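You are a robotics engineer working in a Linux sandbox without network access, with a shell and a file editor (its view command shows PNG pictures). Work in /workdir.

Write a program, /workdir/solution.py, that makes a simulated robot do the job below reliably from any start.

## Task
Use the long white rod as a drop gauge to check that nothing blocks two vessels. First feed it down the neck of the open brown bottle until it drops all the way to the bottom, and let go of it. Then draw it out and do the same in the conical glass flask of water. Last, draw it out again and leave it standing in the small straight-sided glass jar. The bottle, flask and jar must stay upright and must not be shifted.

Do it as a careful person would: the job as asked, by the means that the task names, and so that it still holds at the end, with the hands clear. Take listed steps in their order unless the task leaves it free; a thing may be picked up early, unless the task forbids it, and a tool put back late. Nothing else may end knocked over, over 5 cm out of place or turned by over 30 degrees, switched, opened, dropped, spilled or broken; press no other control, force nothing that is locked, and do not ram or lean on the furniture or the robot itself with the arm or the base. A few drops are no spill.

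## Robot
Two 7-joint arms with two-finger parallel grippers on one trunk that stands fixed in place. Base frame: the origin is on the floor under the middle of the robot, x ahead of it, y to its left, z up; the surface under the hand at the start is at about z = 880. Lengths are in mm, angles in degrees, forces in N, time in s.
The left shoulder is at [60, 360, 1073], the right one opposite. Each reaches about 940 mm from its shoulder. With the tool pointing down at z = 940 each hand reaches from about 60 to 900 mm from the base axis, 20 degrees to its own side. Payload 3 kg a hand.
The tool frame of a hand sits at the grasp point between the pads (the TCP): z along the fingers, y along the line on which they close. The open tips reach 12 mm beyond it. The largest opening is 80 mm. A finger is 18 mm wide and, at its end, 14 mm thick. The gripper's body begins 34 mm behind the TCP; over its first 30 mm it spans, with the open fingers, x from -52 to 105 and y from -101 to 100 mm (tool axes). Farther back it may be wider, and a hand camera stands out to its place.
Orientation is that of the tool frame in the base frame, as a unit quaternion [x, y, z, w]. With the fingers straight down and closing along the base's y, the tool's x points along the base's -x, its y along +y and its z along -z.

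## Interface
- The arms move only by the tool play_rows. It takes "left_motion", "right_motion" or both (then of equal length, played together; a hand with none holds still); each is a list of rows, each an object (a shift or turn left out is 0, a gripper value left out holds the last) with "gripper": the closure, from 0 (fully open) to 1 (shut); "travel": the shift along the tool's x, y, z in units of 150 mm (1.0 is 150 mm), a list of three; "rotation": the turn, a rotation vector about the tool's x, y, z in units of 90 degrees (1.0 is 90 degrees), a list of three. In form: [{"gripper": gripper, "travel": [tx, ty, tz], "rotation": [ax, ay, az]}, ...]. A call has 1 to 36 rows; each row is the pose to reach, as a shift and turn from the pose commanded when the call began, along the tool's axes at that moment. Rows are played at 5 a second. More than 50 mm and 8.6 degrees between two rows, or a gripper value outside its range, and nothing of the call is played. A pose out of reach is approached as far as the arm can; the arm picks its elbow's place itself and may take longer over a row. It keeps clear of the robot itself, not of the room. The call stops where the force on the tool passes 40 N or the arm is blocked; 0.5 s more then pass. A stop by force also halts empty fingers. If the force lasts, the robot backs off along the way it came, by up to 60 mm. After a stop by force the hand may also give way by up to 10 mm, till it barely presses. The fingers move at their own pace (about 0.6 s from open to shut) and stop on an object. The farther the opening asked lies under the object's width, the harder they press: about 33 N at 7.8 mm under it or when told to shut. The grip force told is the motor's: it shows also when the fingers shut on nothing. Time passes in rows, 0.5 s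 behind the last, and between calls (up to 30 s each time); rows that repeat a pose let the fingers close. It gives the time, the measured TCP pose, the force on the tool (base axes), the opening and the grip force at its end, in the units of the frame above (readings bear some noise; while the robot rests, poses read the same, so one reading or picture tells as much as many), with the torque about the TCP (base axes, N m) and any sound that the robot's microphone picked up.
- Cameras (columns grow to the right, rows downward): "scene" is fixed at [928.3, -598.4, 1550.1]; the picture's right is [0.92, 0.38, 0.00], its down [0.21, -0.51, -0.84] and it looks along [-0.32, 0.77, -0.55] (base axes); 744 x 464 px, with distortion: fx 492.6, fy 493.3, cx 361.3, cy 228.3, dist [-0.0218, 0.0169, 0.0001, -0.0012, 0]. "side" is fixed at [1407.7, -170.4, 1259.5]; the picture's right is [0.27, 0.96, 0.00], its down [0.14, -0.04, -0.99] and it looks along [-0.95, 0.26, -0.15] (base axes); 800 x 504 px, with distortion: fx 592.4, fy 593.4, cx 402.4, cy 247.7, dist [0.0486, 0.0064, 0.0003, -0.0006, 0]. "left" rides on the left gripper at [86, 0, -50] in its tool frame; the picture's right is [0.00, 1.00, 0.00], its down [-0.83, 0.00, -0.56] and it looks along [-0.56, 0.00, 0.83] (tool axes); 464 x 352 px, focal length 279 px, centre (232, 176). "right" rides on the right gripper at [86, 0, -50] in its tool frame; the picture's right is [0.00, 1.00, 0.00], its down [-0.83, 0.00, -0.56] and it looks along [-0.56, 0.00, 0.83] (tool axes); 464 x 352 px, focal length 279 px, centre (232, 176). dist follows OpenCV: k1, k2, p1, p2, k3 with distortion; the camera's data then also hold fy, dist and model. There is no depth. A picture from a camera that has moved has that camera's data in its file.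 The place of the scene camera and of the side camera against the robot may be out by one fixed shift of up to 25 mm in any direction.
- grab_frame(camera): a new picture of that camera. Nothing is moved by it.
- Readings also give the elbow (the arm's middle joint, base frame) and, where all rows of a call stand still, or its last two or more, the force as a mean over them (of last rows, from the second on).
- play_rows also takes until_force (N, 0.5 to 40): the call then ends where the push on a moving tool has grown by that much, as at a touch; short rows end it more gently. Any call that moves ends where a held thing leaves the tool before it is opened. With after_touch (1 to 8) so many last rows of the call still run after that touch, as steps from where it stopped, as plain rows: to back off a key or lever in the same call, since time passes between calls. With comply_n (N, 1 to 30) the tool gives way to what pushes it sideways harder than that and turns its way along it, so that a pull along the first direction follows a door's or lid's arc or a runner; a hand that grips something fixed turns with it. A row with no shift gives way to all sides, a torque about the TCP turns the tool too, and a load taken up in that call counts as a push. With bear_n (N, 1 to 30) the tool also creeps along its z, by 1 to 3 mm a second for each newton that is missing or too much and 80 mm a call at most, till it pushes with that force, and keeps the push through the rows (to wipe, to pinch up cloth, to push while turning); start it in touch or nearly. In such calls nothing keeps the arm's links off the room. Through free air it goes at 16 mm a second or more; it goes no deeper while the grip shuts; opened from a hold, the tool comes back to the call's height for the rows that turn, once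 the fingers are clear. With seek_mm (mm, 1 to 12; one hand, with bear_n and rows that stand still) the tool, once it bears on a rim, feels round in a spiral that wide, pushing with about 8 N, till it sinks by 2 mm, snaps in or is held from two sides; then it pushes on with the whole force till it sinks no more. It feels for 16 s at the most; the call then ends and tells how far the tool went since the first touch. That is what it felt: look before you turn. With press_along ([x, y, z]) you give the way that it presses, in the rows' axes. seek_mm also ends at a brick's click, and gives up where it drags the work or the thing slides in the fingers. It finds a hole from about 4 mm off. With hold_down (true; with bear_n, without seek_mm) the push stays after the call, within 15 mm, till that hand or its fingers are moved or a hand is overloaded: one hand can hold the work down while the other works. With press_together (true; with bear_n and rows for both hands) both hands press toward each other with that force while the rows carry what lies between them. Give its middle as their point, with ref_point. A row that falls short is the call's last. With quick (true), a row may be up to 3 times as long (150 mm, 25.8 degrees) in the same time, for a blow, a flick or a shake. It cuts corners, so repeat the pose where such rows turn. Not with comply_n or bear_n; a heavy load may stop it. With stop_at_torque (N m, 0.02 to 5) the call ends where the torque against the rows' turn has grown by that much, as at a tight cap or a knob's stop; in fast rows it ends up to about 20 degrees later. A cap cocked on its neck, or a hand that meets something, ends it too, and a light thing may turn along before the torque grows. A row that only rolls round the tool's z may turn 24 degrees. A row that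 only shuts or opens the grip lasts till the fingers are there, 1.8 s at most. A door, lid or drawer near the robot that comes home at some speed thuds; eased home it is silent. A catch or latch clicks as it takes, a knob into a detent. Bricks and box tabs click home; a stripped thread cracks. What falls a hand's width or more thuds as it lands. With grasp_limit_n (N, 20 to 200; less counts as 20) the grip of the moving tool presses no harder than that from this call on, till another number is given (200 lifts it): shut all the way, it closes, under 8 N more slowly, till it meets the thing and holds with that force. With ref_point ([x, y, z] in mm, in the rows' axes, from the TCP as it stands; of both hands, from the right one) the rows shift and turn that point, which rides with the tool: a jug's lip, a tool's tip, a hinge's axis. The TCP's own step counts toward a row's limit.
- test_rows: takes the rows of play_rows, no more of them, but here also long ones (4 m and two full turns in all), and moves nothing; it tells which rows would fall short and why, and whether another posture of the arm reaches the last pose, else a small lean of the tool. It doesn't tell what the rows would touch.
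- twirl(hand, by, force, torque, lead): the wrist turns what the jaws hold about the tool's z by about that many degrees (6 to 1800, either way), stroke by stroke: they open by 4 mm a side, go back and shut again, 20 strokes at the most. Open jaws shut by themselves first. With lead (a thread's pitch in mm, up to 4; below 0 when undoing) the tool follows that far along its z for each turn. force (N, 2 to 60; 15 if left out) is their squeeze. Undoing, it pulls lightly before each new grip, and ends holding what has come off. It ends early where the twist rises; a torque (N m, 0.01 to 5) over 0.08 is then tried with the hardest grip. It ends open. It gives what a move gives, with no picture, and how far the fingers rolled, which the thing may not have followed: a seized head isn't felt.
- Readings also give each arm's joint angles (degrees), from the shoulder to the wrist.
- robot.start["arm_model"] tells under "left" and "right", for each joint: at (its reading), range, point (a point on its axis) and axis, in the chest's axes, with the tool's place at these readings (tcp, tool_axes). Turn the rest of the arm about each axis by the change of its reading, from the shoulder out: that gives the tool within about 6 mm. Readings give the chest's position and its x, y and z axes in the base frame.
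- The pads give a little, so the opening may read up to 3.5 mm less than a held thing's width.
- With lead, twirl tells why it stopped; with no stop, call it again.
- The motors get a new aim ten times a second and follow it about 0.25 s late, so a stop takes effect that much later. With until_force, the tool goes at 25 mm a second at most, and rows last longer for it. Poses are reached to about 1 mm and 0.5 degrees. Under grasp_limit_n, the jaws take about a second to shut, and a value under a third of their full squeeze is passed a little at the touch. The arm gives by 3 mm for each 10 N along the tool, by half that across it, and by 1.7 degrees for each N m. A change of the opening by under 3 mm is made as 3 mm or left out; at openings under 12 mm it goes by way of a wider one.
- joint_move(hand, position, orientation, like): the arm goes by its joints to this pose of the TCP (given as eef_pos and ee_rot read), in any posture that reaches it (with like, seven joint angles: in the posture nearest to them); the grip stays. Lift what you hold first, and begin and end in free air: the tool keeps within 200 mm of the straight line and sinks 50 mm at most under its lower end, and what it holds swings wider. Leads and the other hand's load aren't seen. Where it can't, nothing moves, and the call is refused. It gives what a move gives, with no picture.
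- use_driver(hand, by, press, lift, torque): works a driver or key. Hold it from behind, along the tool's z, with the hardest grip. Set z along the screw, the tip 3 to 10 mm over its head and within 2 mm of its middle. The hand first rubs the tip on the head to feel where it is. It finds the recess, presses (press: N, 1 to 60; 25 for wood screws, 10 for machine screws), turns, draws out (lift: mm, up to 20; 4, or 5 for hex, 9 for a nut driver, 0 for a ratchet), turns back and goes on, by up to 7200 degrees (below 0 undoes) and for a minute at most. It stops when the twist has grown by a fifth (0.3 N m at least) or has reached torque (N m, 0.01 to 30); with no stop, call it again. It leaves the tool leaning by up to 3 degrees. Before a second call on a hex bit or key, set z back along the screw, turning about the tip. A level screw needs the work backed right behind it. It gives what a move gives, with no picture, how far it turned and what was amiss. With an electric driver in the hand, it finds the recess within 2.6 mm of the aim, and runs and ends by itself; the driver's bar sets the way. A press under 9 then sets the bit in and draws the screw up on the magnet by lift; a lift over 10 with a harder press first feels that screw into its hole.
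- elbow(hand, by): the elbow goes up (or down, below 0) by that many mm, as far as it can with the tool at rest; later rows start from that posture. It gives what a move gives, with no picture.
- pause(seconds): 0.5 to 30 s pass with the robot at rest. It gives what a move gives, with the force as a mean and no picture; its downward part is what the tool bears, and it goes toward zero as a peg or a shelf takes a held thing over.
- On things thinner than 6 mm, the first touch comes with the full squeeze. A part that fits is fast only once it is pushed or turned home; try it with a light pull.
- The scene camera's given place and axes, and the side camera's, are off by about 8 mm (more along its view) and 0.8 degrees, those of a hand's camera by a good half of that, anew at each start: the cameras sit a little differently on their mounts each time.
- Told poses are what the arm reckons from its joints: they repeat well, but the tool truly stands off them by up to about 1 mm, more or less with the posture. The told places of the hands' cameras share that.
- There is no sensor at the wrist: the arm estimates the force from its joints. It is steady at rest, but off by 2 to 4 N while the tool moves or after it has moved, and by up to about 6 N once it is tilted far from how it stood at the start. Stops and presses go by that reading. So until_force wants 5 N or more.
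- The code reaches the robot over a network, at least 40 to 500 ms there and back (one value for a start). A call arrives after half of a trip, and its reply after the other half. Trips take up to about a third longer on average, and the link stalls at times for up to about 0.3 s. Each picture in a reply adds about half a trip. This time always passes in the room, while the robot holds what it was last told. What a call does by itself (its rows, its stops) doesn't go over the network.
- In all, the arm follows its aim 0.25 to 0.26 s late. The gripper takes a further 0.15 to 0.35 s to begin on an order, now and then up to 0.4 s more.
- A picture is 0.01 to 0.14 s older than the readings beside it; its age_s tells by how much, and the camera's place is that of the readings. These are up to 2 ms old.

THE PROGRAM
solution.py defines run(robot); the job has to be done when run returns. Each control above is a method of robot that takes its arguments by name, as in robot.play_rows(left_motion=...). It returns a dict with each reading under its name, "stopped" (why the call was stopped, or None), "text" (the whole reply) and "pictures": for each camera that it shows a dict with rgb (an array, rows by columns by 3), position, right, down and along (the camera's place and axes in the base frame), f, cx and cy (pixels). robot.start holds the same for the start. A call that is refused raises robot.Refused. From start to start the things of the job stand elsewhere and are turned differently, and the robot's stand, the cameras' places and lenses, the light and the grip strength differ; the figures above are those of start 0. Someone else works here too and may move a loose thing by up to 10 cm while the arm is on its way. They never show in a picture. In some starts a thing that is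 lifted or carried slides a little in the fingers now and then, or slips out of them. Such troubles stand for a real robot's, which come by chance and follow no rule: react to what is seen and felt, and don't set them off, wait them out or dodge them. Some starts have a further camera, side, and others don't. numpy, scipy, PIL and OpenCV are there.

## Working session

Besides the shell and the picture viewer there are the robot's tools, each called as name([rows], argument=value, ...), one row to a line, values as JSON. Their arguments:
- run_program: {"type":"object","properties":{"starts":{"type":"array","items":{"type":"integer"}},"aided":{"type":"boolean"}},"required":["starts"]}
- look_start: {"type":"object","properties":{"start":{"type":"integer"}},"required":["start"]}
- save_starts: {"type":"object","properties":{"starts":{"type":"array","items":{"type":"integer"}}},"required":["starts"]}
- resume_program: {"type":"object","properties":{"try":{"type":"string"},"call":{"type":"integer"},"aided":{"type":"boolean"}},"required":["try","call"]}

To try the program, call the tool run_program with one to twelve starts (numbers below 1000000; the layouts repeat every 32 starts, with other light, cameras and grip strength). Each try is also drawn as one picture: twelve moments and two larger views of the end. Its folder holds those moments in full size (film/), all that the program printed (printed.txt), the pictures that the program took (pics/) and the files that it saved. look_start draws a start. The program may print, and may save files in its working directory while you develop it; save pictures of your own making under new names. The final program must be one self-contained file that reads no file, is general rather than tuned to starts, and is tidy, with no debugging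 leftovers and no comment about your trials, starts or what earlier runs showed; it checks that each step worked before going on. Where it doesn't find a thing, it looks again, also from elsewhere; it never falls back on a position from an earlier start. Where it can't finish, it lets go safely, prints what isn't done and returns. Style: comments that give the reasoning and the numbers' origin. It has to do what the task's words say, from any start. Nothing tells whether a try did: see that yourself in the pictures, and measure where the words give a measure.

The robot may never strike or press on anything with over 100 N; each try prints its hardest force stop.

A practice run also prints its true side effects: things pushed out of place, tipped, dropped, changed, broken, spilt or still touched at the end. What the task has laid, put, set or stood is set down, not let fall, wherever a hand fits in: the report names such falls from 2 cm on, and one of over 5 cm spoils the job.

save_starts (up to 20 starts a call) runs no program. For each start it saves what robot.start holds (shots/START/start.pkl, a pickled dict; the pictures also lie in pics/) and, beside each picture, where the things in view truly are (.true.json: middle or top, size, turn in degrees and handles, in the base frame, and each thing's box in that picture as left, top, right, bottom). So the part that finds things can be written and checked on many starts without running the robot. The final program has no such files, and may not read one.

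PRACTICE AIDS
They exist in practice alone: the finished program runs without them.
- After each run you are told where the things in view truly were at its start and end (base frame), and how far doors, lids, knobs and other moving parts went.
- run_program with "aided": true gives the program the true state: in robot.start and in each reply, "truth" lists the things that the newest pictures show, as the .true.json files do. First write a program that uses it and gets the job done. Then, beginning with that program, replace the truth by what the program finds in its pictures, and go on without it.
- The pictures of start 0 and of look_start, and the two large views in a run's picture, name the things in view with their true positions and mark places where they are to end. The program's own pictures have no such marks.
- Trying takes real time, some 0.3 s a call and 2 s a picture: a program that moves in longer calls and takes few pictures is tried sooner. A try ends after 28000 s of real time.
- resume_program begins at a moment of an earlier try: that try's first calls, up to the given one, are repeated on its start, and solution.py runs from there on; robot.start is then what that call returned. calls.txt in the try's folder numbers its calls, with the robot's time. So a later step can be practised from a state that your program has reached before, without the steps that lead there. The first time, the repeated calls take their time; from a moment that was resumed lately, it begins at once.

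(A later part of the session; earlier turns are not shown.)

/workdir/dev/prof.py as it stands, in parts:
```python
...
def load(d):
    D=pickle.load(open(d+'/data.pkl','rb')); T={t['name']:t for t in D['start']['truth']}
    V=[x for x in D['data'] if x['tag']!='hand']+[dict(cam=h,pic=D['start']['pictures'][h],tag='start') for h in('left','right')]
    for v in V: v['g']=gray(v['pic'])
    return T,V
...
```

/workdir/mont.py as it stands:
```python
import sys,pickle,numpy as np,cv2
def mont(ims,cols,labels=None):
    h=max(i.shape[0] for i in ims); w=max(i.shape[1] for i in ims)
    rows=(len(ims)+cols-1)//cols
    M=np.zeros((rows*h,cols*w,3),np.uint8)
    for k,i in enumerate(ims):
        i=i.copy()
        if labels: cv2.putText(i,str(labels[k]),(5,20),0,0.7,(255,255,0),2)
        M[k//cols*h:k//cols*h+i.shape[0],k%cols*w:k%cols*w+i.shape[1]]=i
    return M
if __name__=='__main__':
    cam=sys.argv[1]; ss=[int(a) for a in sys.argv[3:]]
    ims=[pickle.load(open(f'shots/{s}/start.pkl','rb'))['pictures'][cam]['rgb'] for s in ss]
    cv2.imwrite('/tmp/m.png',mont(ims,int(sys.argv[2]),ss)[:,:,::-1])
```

run_program(starts=[0,1,2,3,5,6,8,9,12,15,18,24], aided=true)

```text
start 0: the program ran to its end; ended at 265 s after 138 calls; force stops 0; side effects: none; picture: runs/007_start0/film.png
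truly, at the start (base frame, mm): white stirring rod middle [670.0, 103.0, 884.0], turned -30.0 degrees; lab bottle middle [730.0, 310.0, 948.0], turned -31.0 degrees; conical flask middle [905.0, -135.0, 952.0], turned 97.0 degrees; rod jar middle [494.0, 37.0, 935.0], turned 158.0 degrees
truly, at the end (base frame, mm): white stirring rod middle [487.0, 14.0, 986.0], turned -108.0 degrees; lab bottle middle [730.0, 310.0, 948.0], turned -31.0 degrees; conical flask middle [905.0, -135.0, 952.0], turned 97.0 degrees; rod jar middle [494.0, 37.0, 935.0], turned 158.0 degrees

start 1: the program ran to its end; ended at 271 s after 121 calls; force stops 0; side effects: none; picture: runs/007_start1/film.png
truly, at the start (base frame, mm): white stirring rod middle [620.0, 103.0, 884.0], turned -30.0 degrees; lab bottle middle [880.0, 259.0, 948.0], turned -120.0 degrees; conical flask middle [780.0, -4.0, 952.0], turned 40.0 degrees; rod jar middle [510.0, 34.0, 935.0], turned 91.0 degrees
truly, at the end (base frame, mm): white stirring rod middle [492.0, 20.0, 985.0], turned -139.0 degrees; lab bottle middle [880.0, 259.0, 948.0], turned -120.0 degrees; conical flask middle [780.0, -4.0, 952.0], turned 40.0 degrees; rod jar middle [510.0, 34.0, 935.0], turned 91.0 degrees

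start 2: the program ran to its end; ended at 219 s after 119 calls; force stops 0; side effects: none; picture: runs/007_start2/film.png
truly, at the start (base frame, mm): white stirring rod middle [620.0, 53.0, 884.0], turned -30.0 degrees; lab bottle middle [813.0, 258.0, 948.0], turned -167.0 degrees; conical flask middle [640.0, 221.0, 952.0], turned -38.0 degrees; rod jar middle [657.0, -191.0, 935.0], turned 61.0 degrees
truly, at the end (base frame, mm): white stirring rod middle [644.0, -176.0, 979.0], turned 61.0 degrees; lab bottle middle [813.0, 258.0, 948.0], turned -167.0 degrees; conical flask middle [640.0, 221.0, 952.0], turned -38.0 degrees; rod jar middle [657.0, -191.0, 935.0], turned 61.0 degrees
truly, parts that move: yellow spray bottle trigger turns from 0 (shut) to 20 (open) degrees: -0 at the start, -0 to -0 on the way, -0 at the end

start 3: the program ran to its end; ended at 297 s after 139 calls; force stops 0; side effects: none; picture: runs/007_start3/film.png
truly, at the start (base frame, mm): white stirring rod middle [620.0, 53.0, 884.0], turned -30.0 degrees; lab bottle middle [886.0, 270.0, 948.0], turned -45.0 degrees; conical flask middle [868.0, -6.0, 952.0], turned 8.0 degrees; rod jar middle [669.0, -200.0, 935.0], turned 177.0 degrees
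truly, at the end (base frame, mm): white stirring rod middle [650.0, -185.0, 985.0], turned -98.0 degrees; lab bottle middle [886.0, 270.0, 948.0], turned -45.0 degrees; conical flask middle [868.0, -6.0, 952.0], turned 8.0 degrees; rod jar middle [669.0, -200.0, 935.0], turned 177.0 degrees
truly, parts that move: yellow spray bottle trigger turns from 0 (shut) to 20 (open) degrees: -0 at the start, -0 to -0 on the way, -0 at the end
36  MOVED white stirring rod [620.0, 53.0, 884.0]->[651.0, 148.0, 884.0]
40 bottle the fingers did not close on the rod

start 5: the program ran to its end; ended at 323 s after 158 calls; force stops 0; side effects: none; picture: runs/007_start5/film.png
truly, at the start (base frame, mm): white stirring rod middle [620.0, 3.0, 884.0], turned -30.0 degrees; lab bottle middle [740.0, 182.0, 948.0], turned 131.0 degrees; conical flask middle [802.0, -126.0, 952.0], turned -97.0 degrees; rod jar middle [417.0, -186.0, 935.0], turned -162.0 degrees
truly, at the end (base frame, mm): white stirring rod middle [416.0, -166.0, 979.0], turned 121.0 degrees; lab bottle middle [740.0, 182.0, 948.0], turned 131.0 degrees; conical flask middle [803.0, -127.0, 952.0], turned -97.0 degrees; rod jar middle [417.0, -186.0, 935.0], turned -162.0 degrees
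44 bottle the rod slipped out of the fingers
123 jar the rod slipped out of the fingers

start 6: the program ran to its end; ended at 230 s after 119 calls; force stops 0; side effects: none; picture: runs/007_start6/film.png
truly, at the start (base frame, mm): white stirring rod middle [620.0, 3.0, 884.0], turned -30.0 degrees; lab bottle middle [874.0, 34.0, 948.0], turned 85.0 degrees; conical flask middle [778.0, 160.0, 952.0], turned 120.0 degrees; rod jar middle [811.0, -83.0, 935.0], turned 17.0 degrees
truly, at the end (base frame, mm): white stirring rod middle [791.0, -71.0, 985.0], turned -103.0 degrees; lab bottle middle [874.0, 34.0, 948.0], turned 85.0 degrees; conical flask middle [778.0, 160.0, 952.0], turned 120.0 degrees; rod jar middle [811.0, -83.0, 935.0], turned 17.0 degrees

start 8: the program ran to its end; ended at 222 s after 122 calls; force stops 0; side effects: none; picture: runs/007_start8/film.png
truly, at the start (base frame, mm): white stirring rod middle [620.0, 53.0, 884.0], turned -30.0 degrees; lab bottle middle [768.0, 248.0, 948.0], turned 171.0 degrees; conical flask middle [927.0, 99.0, 952.0], turned 30.0 degrees; rod jar middle [709.0, -201.0, 935.0], turned -112.0 degrees
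truly, at the end (base frame, mm): white stirring rod middle [694.0, -188.0, 979.0], turned 50.0 degrees; lab bottle middle [768.0, 248.0, 948.0], turned 171.0 degrees; conical flask middle [927.0, 99.0, 952.0], turned 30.0 degrees; rod jar middle [709.0, -201.0, 935.0], turned -112.0 degrees

start 9: the program ran to its end; ended at 269 s after 150 calls; force stops 0; side effects: none; picture: runs/007_start9/film.png
truly, at the start (base frame, mm): white stirring rod middle [670.0, 53.0, 884.0], turned -30.0 degrees; lab bottle middle [896.0, -59.0, 948.0], turned 169.0 degrees; conical flask middle [799.0, 246.0, 952.0], turned 61.0 degrees; rod jar middle [558.0, -78.0, 935.0], turned -94.0 degrees
truly, at the end (base frame, mm): white stirring rod middle [541.0, -62.0, 985.0], turned 151.0 degrees; lab bottle middle [896.0, -59.0, 948.0], turned 169.0 degrees; conical flask middle [799.0, 246.0, 952.0], turned 61.0 degrees; rod jar middle [558.0, -78.0, 935.0], turned -94.0 degrees
34  MOVED white stirring rod [670.0, 53.0, 884.0]->[675.0, 53.0, 884.0]
35  MOVED white stirring rod [675.0, 53.0, 884.0]->[686.0, 53.0, 884.0]
36  MOVED white stirring rod [686.0, 53.0, 884.0]->[740.0, 50.0, 884.0]
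40 bottle the fingers did not close on the rod

start 12: the program ran to its end; ended at 225 s after 114 calls; force stops 0; side effects: bottle tipped; water flask was pushed out of place; marker was pushed out of place; bottle was pushed out of place; stir rod is still touched; picture: runs/007_start12/film.png
truly, at the start (base frame, mm): white stirring rod middle [570.0, 3.0, 884.0], turned -30.0 degrees; lab bottle middle [941.0, 166.0, 948.0], turned 131.0 degrees; conical flask middle [735.0, -105.0, 952.0], turned -8.0 degrees; rod jar middle [470.0, -226.0, 935.0], turned 175.0 degrees; marker pen middle [734.0, -253.0, 889.0], turned -90.0 degrees
truly, at the end (base frame, mm): white stirring rod middle [702.0, -177.0, 1121.0], turned -4.0 degrees; lab bottle middle [876.0, 75.0, 915.0], turned 145.0 degrees; conical flask middle [732.0, -201.0, 952.0], turned 9.0 degrees; rod jar middle [470.0, -226.0, 935.0], turned 175.0 degrees; marker pen middle [747.0, -262.0, 889.0], turned -125.0 degrees
80  MOVED lab bottle [941.0, 166.0, 948.0]->[876.0, 75.0, 915.0]
80  MOVED lab bottle [941.0, 166.0, 948.0]->[876.0, 75.0, 915.0] MOVED conical flask [735.0, -105.0, 952.0]->[722.0, -123.0, 952.0]
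84  MOVED conical flask [722.0, -123.0, 952.0]->[714.0, -137.0, 952.0]
85  MOVED conical flask [714.0, -137.0, 952.0]->[708.0, -161.0, 952.0]
85  MOVED conical flask [714.0, -137.0, 952.0]->[708.0, -161.0, 952.0] MOVED marker pen [734.0, -253.0, 889.0]->[736.0, -258.0, 889.0]
85 flask the rod met something above the bottom of the flask
93  MOVED conical flask [708.0, -161.0, 952.0]->[708.0, -170.0, 952.0]
94  MOVED conical flask [708.0, -170.0, 952.0]->[715.0, -188.0, 952.0]
94  MOVED conical flask [708.0, -170.0, 952.0]->[715.0, -188.0, 952.0] MOVED marker pen [738.0, -259.0, 889.0]->[741.0, -260.0, 889.0]
94 flask the rod met something above the bottom of the flask
103  MOVED conical flask [715.0, -188.0, 952.0]->[723.0, -194.0, 952.0]
103  MOVED conical flask [715.0, -188.0, 952.0]->[723.0, -194.0, 952.0] MOVED marker pen [741.0, -260.0, 889.0]->[744.0, -260.0, 889.0]
103 flask the rod met something above the bottom of the flask
112  MOVED conical flask [723.0, -194.0, 952.0]->[732.0, -201.0, 952.0]
112  MOVED conical flask [723.0, -194.0, 952.0]->[732.0, -201.0, 952.0] MOVED marker pen [744.0, -260.0, 889.0]->[747.0, -262.0, 889.0]
112 flask the rod met something above the bottom of the flask

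start 15: the program ran to its end; ended at 233 s after 116 calls; force stops 0; side effects: none; picture: runs/007_start15/film.png
truly, at the start (base frame, mm): white stirring rod middle [620.0, 53.0, 884.0], turned -30.0 degrees; lab bottle middle [826.0, -54.0, 948.0], turned 141.0 degrees; conical flask middle [930.0, 74.0, 952.0], turned 118.0 degrees; rod jar middle [447.0, -85.0, 935.0], turned 88.0 degrees; marker pen middle [784.0, -203.0, 889.0], turned -90.0 degrees
truly, at the end (base frame, mm): white stirring rod middle [443.0, -62.0, 985.0], turned 104.0 degrees; lab bottle middle [826.0, -54.0, 948.0], turned 141.0 degrees; conical flask middle [930.0, 74.0, 952.0], turned 118.0 degrees; rod jar middle [447.0, -85.0, 935.0], turned 88.0 degrees

start 18: the program ran to its end; ended at 269 s after 141 calls; force stops 0; side effects: none; picture: runs/007_start18/film.png
truly, at the start (base frame, mm): white stirring rod middle [365.0, 512.0, 884.0], turned 15.0 degrees; lab bottle middle [614.0, 865.0, 948.0], turned 34.0 degrees; conical flask middle [687.0, 622.0, 952.0], turned 2.0 degrees; rod jar middle [308.0, 313.0, 935.0], turned -49.0 degrees
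truly, at the end (base frame, mm): white stirring rod middle [312.0, 335.0, 985.0], turned 121.0 degrees; lab bottle middle [614.0, 865.0, 948.0], turned 34.0 degrees; conical flask middle [687.0, 622.0, 952.0], turned 2.0 degrees; rod jar middle [308.0, 313.0, 935.0], turned -49.0 degrees

start 24: the program ran to its end; ended at 221 s after 119 calls; force stops 0; side effects: none; picture: runs/007_start24/film.png
truly, at the start (base frame, mm): white stirring rod middle [570.0, 3.0, 884.0], turned -30.0 degrees; lab bottle middle [766.0, 9.0, 948.0], turned 68.0 degrees; conical flask middle [768.0, -113.0, 952.0], turned 1.0 degrees; rod jar middle [435.0, -126.0, 935.0], turned 153.0 degrees
truly, at the end (base frame, mm): white stirring rod middle [425.0, -109.0, 979.0], turned 71.0 degrees; lab bottle middle [766.0, 9.0, 948.0], turned 68.0 degrees; conical flask middle [768.0, -113.0, 952.0], turned 1.0 degrees; rod jar middle [435.0, -126.0, 935.0], turned 153.0 degrees
```

```bash
cd /workdir; cat > dev/tr.sh <<'E'
#!/bin/bash
# tr.sh dir from to
sed -n "$2,$3p" /workdir/runs/$1/trace.txt | sed -e 's/stopped in row \([0-9]*\) ([a-z]* hand): \(.\{30\}\).* p=/STOP r\1 \2 p=/' -e 's/travel<travel_best<//' -e 's/ q=\[[^]]*\]//' -e 's/\.0\b//g' -e 's/joint_move/jm/' -e 's/play_rows/pr/' -e 's/grab_frame/gf/' | cut -c1-260
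E
chmod +x dev/tr.sh; dev/tr.sh 007_start12 38 86; echo; dev/tr.sh 007_start3 31 40; echo;  dev/tr.sh 007_start9 31 40
```

```text
38 62.8 pr right glide<shift<pick_up  p=[597.2, 50.9, 894.1] F=[-0.8, 0.1, 1.3] o=36.3 g=0 ROD [570, 3, 884] -30 90
39 64.9 pr right jaws<grip<pick_up  p=[597.3, 50.9, 894] F=[-0.7, 0.2, 1.4] o=6.4 g=34.1 ROD [569, 4, 884] -30 90
40 68 pr right glide<shift<pick_up  p=[597.2, 51.2, 1054.1] F=[0.3, 1.5, -0.4] o=6.4 g=33.7 ROD [569, 4, 1044] -30 90 inhand_err=[-0.2  0.9  0.1]
41 71.9 jm right pass_over  p=[565.3, -72.7, 1001] F=[0, 2.6, 0.7] o=6.4 g=33.6 ROD [595, -105, 1034] 38 43 inhand_err=[-1.2  0.9  0.5]
42 74 jm right pass_over  p=[568.6, -87.3, 1056.1] F=[-1.3, 1.6, 1.8] o=6.4 g=34 ROD [607, -53, 1075] 63 70 inhand_err=[-1.2 -0.6 -0.3]
43 77.1 jm left look<check_held<pass_over  p=[599.4, -2.9, 1257.1] F=[0.4, 0.8, 1.3] o=79.9 g=0 ROD [607, -53, 1075] 64 70 inhand_err=[-1.1 -0.7 -0.2]
44 77.1 gf left grab<look<check_held<pass_over  ROD [607, -53, 1075] 64 70
45 77.1 gf right grab<check_held<pass_over  ROD [607, -52, 1075] 64 70
46 80.1 pr left jaws<pass_over  p=[599.3, -2.9, 1257] F=[0.5, 1, 1.3] o=35.6 g=0 ROD [607, -53, 1075] 64 70 inhand_err=[-1.3 -0.6 -0.2]
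47 81.9 jm left pass_over  p=[645.1, 28, 1142.9] F=[-0.3, 0.6, 1.4] o=35.6 g=0.1 ROD [607, -52, 1075] 64 70 inhand_err=[-0.5 -0.9 -0.7]
48 81.9 gf left grab<confirm_held<pass_over  ROD [607, -52, 1075] 64 70
49 85 pr left glide<pass_over  p=[648.5, 0.7, 1101.2] F=[-0.5, 1.2, 0.8] o=35.6 g=0.1 ROD [607, -53, 1075] 65 70 inhand_err=[-1.2 -0.6 -0.3]
50 87.3 pr left jaws<grip<pass_over  p=[648.4, 0.8, 1101.2] F=[-0.9, 1.8, 0.8] o=7.6 g=34.2 ROD [607, -53, 1075] 65 70 inhand_err=[-1.3 -0.6 -0.2]
51 89.4 pr right jaws<pass_over  p=[568.7, -87.2, 1055.3] F=[-1.3, 2.9, 2.5] o=36.4 g=0.1 ROD [608, -53, 1076] 66 70 inhand_err=[0.  0.1 0.2]
52 91.3 pr right glide<shift<pass_over  p=[529.7, -55.9, 1051.8] F=[-1.7, 2.2, 1.8] o=36.4 g=0.1 ROD [608, -53, 1076] 66 70 inhand_err=[0.1 0.1 0.2]
53 93.2 jm right travel<park<pass_over  p=[421.2, -77.3, 1179.6] F=[0.3, 3, 2.2] o=36.4 g=0.1 ROD [608, -53, 1076] 66 70 inhand_err=[-0.2  0.3  0.1]
54 96.9 jm right travel<park<pass_over  p=[391.1, -481.1, 1338.4] F=[-0.8, 1.9, -0.1] o=36.4 g=0.1 ROD [608, -53, 1076] 66 70 inhand_err=[0.  0.1 0.2]
55 99 jm left feed  p=[783.5, 77.6, 1244.5] F=[-0.8, 0.2, -0.9] o=7.6 g=34.1 ROD [757, 43, 1187] 31 37 inhand_err=[ 0.6 -0.4  0.2]
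56 100.6 jm left feed  p=[930.1, 168.4, 1212.2] F=[-0.8, 0.4, -0.7] o=7.6 g=33.8 ROD [934, 167, 1140] 22 3 inhand_err=[ 0.6 -0.8  0.4]
57 103.7 jm right look<check_held<feed  p=[802.3, -65.9, 1145.8] F=[0.1, 1.7, 0.1] o=36.4 g=0 ROD [934, 168, 1140] 22 3 inhand_err=[ 0.9 -0.1  0.5]
58 103.7 gf right grab<look<check_held<feed  ROD [934, 167, 1140] 22 3
59 103.7 gf left grab<check_held<feed  ROD [934, 167, 1140] 22 3
60 105.1 pr left glide<feed  p=[930.2, 168.5, 1212.3] F=[-0.7, 0.3, -1.3] o=7.6 g=34.6 ROD [934, 167, 1140] 22 3 inhand_err=[ 0.7 -0.8  0.4]
61 111.8 pr left glide<feed  p=[937.3, 166, 1063.8] F=[-0.4, 0.6, -1.7] o=7.6 g=33.7 ROD [941, 165, 992] 22 3 inhand_err=[ 0.5 -0.3 -0.1]
62 115.3 pr left glide<shift<feed STOP r14 the force on the tool changed  p=[937.2, 165.9, 1057.2] F=[0, 0, -1] o=7.6 g=34.2 ROD [941, 165, 985] 22 3 inhand_err=[ 0.7 -0.3  0.2]
63 116.4 pr left glide<shift<feed  p=[937, 165.9, 1059] F=[-0.2, -0.2, -2] o=7.6 g=33.8 ROD [941, 165, 987] 22 3 inhand_err=[ 0.4 -0.1  0.4]
64 117.7 pr left glide<feed  p=[929.6, 169, 1058] F=[-0.4, -0.8, -1.3] o=7.6 g=34 ROD [936, 166, 986] 22 5 inhand_err=[ 1.  -0.7 -0. ]
65 119.6 pr left jaws<feed  p=[929.6, 168.9, 1058] F=[-0.4, -0.6, -1.1] o=35.6 g=0.1 ROD [934, 168, 985] 22 7
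66 121.3 pr left glide<shift<feed  p=[888.8, 177.8, 1086.3] F=[0.5, 1.5, -1.2] o=35.6 g=0.1 ROD [934, 168, 985] 22 7
67 123.4 jm left look<look_standing  p=[829.3, 196.4, 1105.2] F=[-0.4, -0.1, -0.2] o=35.6 g=0.1 ROD [934, 168, 985] 22 7
68 123.4 gf left grab<look<look_standing  ROD [934, 168, 985] 22 7
69 125.5 jm right look<look_standing  p=[859.7, 14.6, 1121.8] F=[-1.7, 0.8, 1.7] o=36.4 g=0.1 ROD [934, 168, 985] 22 7
70 125.5 gf right grab<look<look_standing  ROD [934, 168, 985] 22 7
71 128.5 jm right travel<park<draw_out  p=[714.4, -307.7, 1321.6] F=[-0.2, 1.5, 0.6] o=36.4 g=0 ROD [934, 168, 985] 22 7
72 130.7 jm right travel<park<draw_out  p=[390.7, -481, 1338.6] F=[-1, 1.3, 1] o=36.4 g=0 ROD [934, 168, 985] 22 7
73 132.4 pr left jaws<draw_out  p=[829.6, 196.4, 1104.9] F=[0.1, -0.9, -0.3] o=35.6 g=0.1 ROD [934, 168, 985] 22 7
74 134.4 jm left draw_out  p=[884.9, 181.1, 1082.5] F=[-0.5, 1.3, -0.9] o=35.6 g=0.1 ROD [934, 168, 985] 22 7
75 134.4 gf left grab<confirm_standing<draw_out  ROD [934, 168, 985] 22 7
76 137.7 pr left glide<draw_out  p=[925.3, 171.2, 1055.7] F=[0.2, 0.6, -0.8] o=35.6 g=0.1 ROD [934, 168, 985] 22 7
77 140 pr left jaws<grip<draw_out  p=[925.2, 171.3, 1055.5] F=[0.2, 0.5, -0.7] o=7.6 g=34.1 ROD [934, 167, 985] 23 7
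78 142 pr left glide<draw_out  p=[938.3, 167.5, 1061] F=[0.6, 0.8, -1.7] o=7.6 g=34 ROD [941, 165, 990] 22 2 inhand_err=[-0.9 -0.9 -0.3]
79 145.9 pr left glide<draw_out  p=[920.3, 170.5, 1211.8] F=[1.2, 0, -1.7] o=6.9 g=33.8 ROD [926, 169, 1112] 24 3 inhand_err=[24.  -0.5 14.9]
80 147.6 jm left feed  p=[723.9, -99, 1222.1] F=[0.2, 0.4, -0.4] o=6.9 g=34.1 ROD [727, -99, 1122] 1 1 inhand_err=[23.8  1.8 15.3] MOVED lab bottle [941, 166, 948]->[876, 75, 915] MOVED conical flask [735, -105, 952]->[722, -123, 952]
81 150.1 jm right look<check_held<feed  p=[540.6, -293.1, 1150.1] F=[-0.6, 0.8, 1.4] o=36.4 g=0.1 ROD [728, -99, 1122] 1 1 inhand_err=[23.6  1.  15.4]
82 150.1 gf right grab<look<check_held<feed  ROD [728, -99, 1122] 1 1
83 150.1 gf left grab<check_held<feed  ROD [728, -99, 1122] 1 1
84 151.9 pr left glide<feed  p=[712.8, -115.8, 1221.7] F=[0.4, 0.8, -0.1] o=6.9 g=33.9 ROD [714, -116, 1122] 1 1 inhand_err=[23.8  0.7 14.6] MOVED conical flask [722, -123, 952]->[714, -137, 952]
85 158.7 pr left glide<feed STOP r31 the force on the tool changed  p=[718.7, -120.9, 1083.9] F=[1.3, -0.4, 0.3] o=6.9 g=34.1 ROD [719, -120, 984] 1 1 inhand_err=[24.7  0.4 13.8] MOVED conical flask [714, -137, 952]->[708, -161, 952] MOVED marker pen [734, -25
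86 162.2 pr left glide<shift<recover  p=[712.9, -117.5, 1221.8] F=[0.3, 0.7, -1.4] o=6.9 g=33.7 ROD [713, -117, 1121] 1 1 inhand_err=[25.3  0.4 14.5]

31 52.1 gf right grab<look<survey  ROD [620, 53, 884] -30 90
32 55.7 pr right jaws<pick_up  p=[554.9, -229.8, 1113] F=[0.2, 1.9, 0.4] o=35.6 g=0.2 ROD [620, 53, 884] -30 90
33 58.7 jm right pick_up  p=[646.8, 100.7, 1051.8] F=[1.4, -0.5, -0.3] o=35.6 g=0.1 ROD [620, 53, 884] -30 90
34 60.6 pr right glide<pick_up  p=[648.1, 100.8, 961.8] F=[1, -0.7, 1.8] o=35.6 g=0 ROD [620, 53, 884] -30 90
35 60.6 gf right grab<confirm_lying<pick_up  ROD [620, 53, 884] -30 90
36 64.8 pr right glide<pick_up  p=[647.3, 100.4, 900] F=[-0.3, -1.5, 2.6] o=35.6 g=0 ROD [651, 148, 884] -30 90 MOVED white stirring rod [620, 53, 884]->[651, 148, 884]
37 67 pr right glide<shift<pick_up STOP r6 the force on the tool changed  p=[647.3, 100.1, 900.4] F=[-0.3, -1.7, 1.1] o=35.6 g=0.1 ROD [651, 148, 884] -30 90
38 68.3 pr right glide<shift<pick_up  p=[647.8, 99.8, 900.8] F=[0.9, -1.1, 0.7] o=35.6 g=0.1 ROD [651, 148, 884] -30 90
39 70.6 pr right jaws<grip<pick_up  p=[647.8, 99.9, 900.7] F=[0.8, -1.1, 0.6] o=0 g=30.8 ROD [651, 148, 884] -30 90
40 72.9 pr right jaws<grip<pick_up  p=[647.8, 99.9, 900.7] F=[0.9, -1.2, 0.6] o=36 g=0.1 ROD [651, 148, 884] -30 90

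31 45.1 jm right travel<park<pick_up  p=[390.3, -481, 1337.9] F=[1.3, -0.9, -1.9] o=80 g=0.1 ROD [670, 53, 884] -30 90
32 47 pr left jaws<pick_up  p=[474, 5.9, 1113.3] F=[1.7, -0.5, -1.1] o=36 g=0 ROD [670, 53, 884] -30 90
33 49.9 jm left pick_up  p=[697.5, 100.5, 1051.5] F=[-0.1, -1.5, -0.5] o=36 g=0.1 ROD [670, 53, 884] -30 90
34 51.4 pr left glide<pick_up  p=[697.4, 100.9, 962.6] F=[1.4, -1.5, -1.8] o=36 g=0 ROD [675, 53, 884] -30 90 MOVED white stirring rod [670, 53, 884]->[675, 53, 884]
35 51.4 gf left grab<confirm_lying<pick_up  ROD [686, 53, 884] -30 90 MOVED white stirring rod [675, 53, 884]->[686, 53, 884]
36 54.8 pr left glide<pick_up  p=[713.6, 100.2, 898.7] F=[0, -0.5, -0.9] o=36 g=0 ROD [740, 50, 884] -31 90 MOVED white stirring rod [686, 53, 884]->[740, 50, 884]
37 57.7 pr left glide<shift<pick_up STOP r12 the force on the tool changed  p=[713.8, 99.8, 892.5] F=[0.8, 0.1, -0.5] o=36 g=0.1 ROD [740, 50, 884] -31 90
38 58.6 pr left glide<shift<pick_up  p=[712.9, 100.4, 893.6] F=[1.4, 1.5, -0.8] o=36 g=0 ROD [740, 50, 884] -31 90
39 60.6 pr left jaws<grip<pick_up  p=[712.9, 100.4, 893.6] F=[1.4, 1.3, -0.9] o=0 g=20.1 ROD [740, 50, 884] -31 90
40 62.7 pr left jaws<grip<pick_up  p=[712.9, 100.3, 893.6] F=[1.4, 1.2, -0.9] o=36 g=0.1 ROD [740, 50, 884] -31 90
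```

```bash
cd /workdir && dev/tr.sh 007_start5 36 46; echo; dev/tr.sh 007_start5 116 128; for s in 0 1 2 3 5 6 8 9 12 15 18 24; do echo -n "$s: "; grep -o 'inhand_err=\[[^]]*\]' runs/007_start$s/trace.txt | tr -d '[]' | sed 's/inhand_err=//' | awk '{printf "%.0f ", sqrt($1*$1+$2*$2+$3*$3)}'; echo; done
```

```text
36 58.9 jm right pick_up  p=[647.4, 51.9, 1051.8] F=[-0.1, -0.9, -0.4] o=36.2 g=0.1 ROD [620, 3, 884] -30 90
37 60.7 pr right glide<pick_up  p=[647.2, 49.6, 963] F=[-0.3, -0.2, -0.3] o=36.2 g=0 ROD [620, 3, 884] -30 90
38 60.7 gf right grab<confirm_lying<pick_up  ROD [620, 3, 884] -30 90
39 64.5 pr right glide<pick_up  p=[647.9, 50.5, 897.9] F=[0.6, 0.9, 0.3] o=36.2 g=0.1 ROD [620, 3, 884] -30 90
40 67.5 pr right glide<shift<pick_up STOP r11 the force on the tool changed  p=[648, 50.5, 892.3] F=[1.8, 1.6, 1.3] o=36.2 g=0.1 ROD [620, 3, 884] -30 90
41 68.7 pr right glide<shift<pick_up  p=[648, 50.6, 893.4] F=[1.3, 1.5, -0.3] o=36.2 g=0.1 ROD [620, 3, 884] -30 90
42 71.1 pr right jaws<grip<pick_up  p=[648, 50.6, 893.2] F=[1.3, 1.6, -0.2] o=6.5 g=39.3 ROD [620, 3, 884] -30 90
43 74.3 pr right glide<shift<pick_up  p=[647.8, 50.4, 1053.7] F=[0.5, 0.3, -2.9] o=6.5 g=38.7 ROD [620, 3, 1045] -30 90 inhand_err=[-0.3 -0.  -0.5]
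44 78.5 jm right pass_over stopped (right hand): the held thing left the tool; the commanded pose is now the measured one p=[659.2, -21.7, 1075] F=[-1.9, 1.1, -0.8] o=0 g=28.2 heard=thud, thud ROD [682, -25, 885] -113 90 inhand_err=[-114.3   -4.6  172.9]
45 80.9 pr left jaws<recover  p=[391, 480.4, 1337.9] F=[-1.1, -0.2, -0.1] o=36.2 g=0 ROD [682, -25, 884] -113 90
46 83.1 pr right jaws<recover  p=[658.8, -20, 1074.3] F=[-1.1, 1, -2.3] o=36 g=0.1 ROD [682, -25, 884] -113 90

116 229.7 pr left jaws<draw_out  p=[752.5, 26.8, 1136.5] F=[-0.7, -0.9, -0.3] o=36.5 g=0 ROD [797, -128, 984] -163 172
117 231.8 jm left draw_out  p=[749.4, -32.4, 1127.8] F=[-1.3, -1.7, 1.5] o=36.5 g=0.1 ROD [797, -128, 984] -163 172
118 233.6 jm left draw_out  p=[755.4, -116, 1089.4] F=[-1.1, -1.8, -0.1] o=36.5 g=0 ROD [797, -128, 984] -163 172
119 233.6 gf left grab<confirm_standing<draw_out  ROD [797, -128, 984] -163 172
120 237.2 pr left glide<draw_out  p=[787.2, -132.5, 1053.9] F=[-1.1, -2.8, 0.9] o=36.5 g=0.1 ROD [797, -128, 984] -163 172
121 240.3 pr left jaws<grip<draw_out  p=[787.3, -133.6, 1054.4] F=[-2.8, -0.4, 0.7] o=8 g=39.3 ROD [797, -130, 984] -161 171
122 242.1 pr left glide<draw_out  p=[798, -127.6, 1058.6] F=[-1.3, -1.2, -0.7] o=8 g=39 ROD [803, -125, 988] -162 176 inhand_err=[-1.6  0.3 -0.7]
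123 244.7 pr left glide<draw_out STOP r9 the held thing left the tool;  p=[792.4, -124.8, 1138] F=[-1.1, -2.3, 0.9] o=0 g=27 ROD [794, -121, 984] -171 176 inhand_err=[60.4 -0.8 55.4]
124 247.1 pr left jaws<recover  p=[792.4, -124.8, 1138] F=[-1.7, -1.9, 0.9] o=36 g=0 ROD [794, -121, 984] -171 176
125 248.8 pr left glide<shift<recover  p=[762.2, -106.6, 1174.2] F=[-1.3, -2.7, -0.5] o=36 g=0.1 ROD [794, -121, 984] -171 176
126 250.7 pr right jaws<recover  p=[391.2, -480.5, 1338] F=[0.7, -0.1, -0.4] o=35.5 g=0 ROD [794, -121, 984] -171 176
127 253.5 pause right recover<_run_code  p=[391.2, -480.5, 1338] F=[0.7, -0.1, -0.4] o=35.5 g=0.2 ROD [794, -121, 984] -171 176
128 256.1 jm left look<recover  p=[535.8, 58, 1259.9] F=[0, -0.6, 0.1] o=36 g=0.1 ROD [794, -121, 984] -171 176
0: 1 0 1 1 1 1 1 1 1 1 1 0 0 1 1 0 0 1 1 1 1 1 1 1 1 1 0 1 1 1 1 2 0 0 1 1 1 1 1 2 3 3 3 3 3 3 3 3 
1: 2 1 1 1 0 1 0 1 1 1 1 1 1 0 0 1 2 1 1 1 1 1 1 0 1 1 0 1 1 1 1 1 1 1 0 1 1 0 
2: 1 1 1 1 1 1 1 1 1 1 1 1 2 2 2 2 1 2 1 1 1 1 1 1 1 1 0 1 0 1 1 1 1 0 1 0 
3: 1 0 0 1 0 0 1 0 0 0 0 0 1 1 1 1 1 1 1 1 1 1 1 0 1 1 1 1 1 1 1 1 0 1 1 1 0 1 
5: 1 207 1 1 1 1 1 1 1 1 1 1 1 1 1 1 1 1 1 1 0 5 4 4 4 4 4 4 5 4 2 82 1 1 2 2 2 2 1 1 1 1 
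6: 1 0 1 1 1 1 1 1 1 1 1 1 1 1 1 1 1 1 1 0 1 1 0 0 1 0 1 1 0 1 1 0 1 0 1 1 0 1 
8: 0 1 1 1 1 1 0 1 1 1 1 1 1 1 1 1 1 1 1 1 1 1 1 1 1 1 1 0 2 1 1 1 1 1 1 1 1 
9: 0 1 1 2 2 1 1 1 1 1 1 0 1 1 1 1 1 1 1 0 0 0 1 1 1 0 1 1 0 0 0 1 1 1 1 1 1 1 1 1 1 1 1 1 1 1 1 1 
12: 1 2 1 1 1 1 1 1 0 0 0 0 1 1 1 1 1 1 1 1 1 28 28 28 28 28 29 29 29 29 29 29 30 32 32 33 32 32 32 34 34 34 34 34 34 35 35 35 35 
15: 1 1 1 1 1 1 1 1 1 1 0 1 1 1 0 0 1 0 1 0 1 1 1 1 1 0 1 0 1 1 0 1 1 1 1 
18: 1 1 0 1 1 1 1 0 1 1 1 1 1 1 1 1 1 1 1 1 1 1 1 1 2 2 2 1 2 1 2 2 1 1 1 1 1 1 1 1 1 1 0 1 1 1 2 2 1 1 1 1 
24: 1 1 1 1 1 1 1 1 1 1 1 1 2 2 2 1 2 2 2 1 1 2 1 1 1 1 1 1 1 2 1 1 1 1 1 1 1 1 
```

```bash
cd /workdir && python3 - <<'E'
import pickle,cv2,numpy as np
from mont import mont
d=pickle.load(open(f'runs/007_start3/log.pkl','rb'))
V=[e for e in d['log'] if e['name']=='grab_frame']
print([(e['tag'],e['kw']['camera'][0]) for e in V])
ims=[e['rep']['pictures'][e['kw']['camera']]['rgb'] for e in V]
cv2.imwrite('/tmp/m.png',mont(ims[:16],4,[e['tag']+' '+e['kw']['camera'] for e in V])[:,:,::-1])
cv2.imwrite('/tmp/m2.png',mont(ims[18:38],4,[e['tag']+' '+e['kw']['camera'] for e in V[18:]])[:,:,::-1])
E
```

```text
[('survey', 'r'), ('survey', 'l'), ('survey', 'r'), ('survey', 'l'), ('survey', 'r'), ('survey', 'l'), ('calib', 'l'), ('calib', 'l'), ('calib', 'l'), ('calib', 'r'), ('calib', 'r'), ('calib', 'r'), ('flask', 'r'), ('jar', 'r'), ('confirm_lying', 'r'), ('recover', 'l'), ('recover', 'r'), ('confirm_lying', 'r'), ('check_held', 'l'), ('own', 'r'), ('confirm_held', 'l'), ('check_held', 'r'), ('own', 'l'), ('standing', 'l'), ('standing', 'r'), ('confirm_standing', 'l'), ('check_held', 'r'), ('own', 'l'), ('standing', 'l'), ('standing', 'r'), ('confirm_standing', 'l'), ('check_held', 'r'), ('own', 'l'), ('standing',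 'l'), ('standing', 'r')]
```

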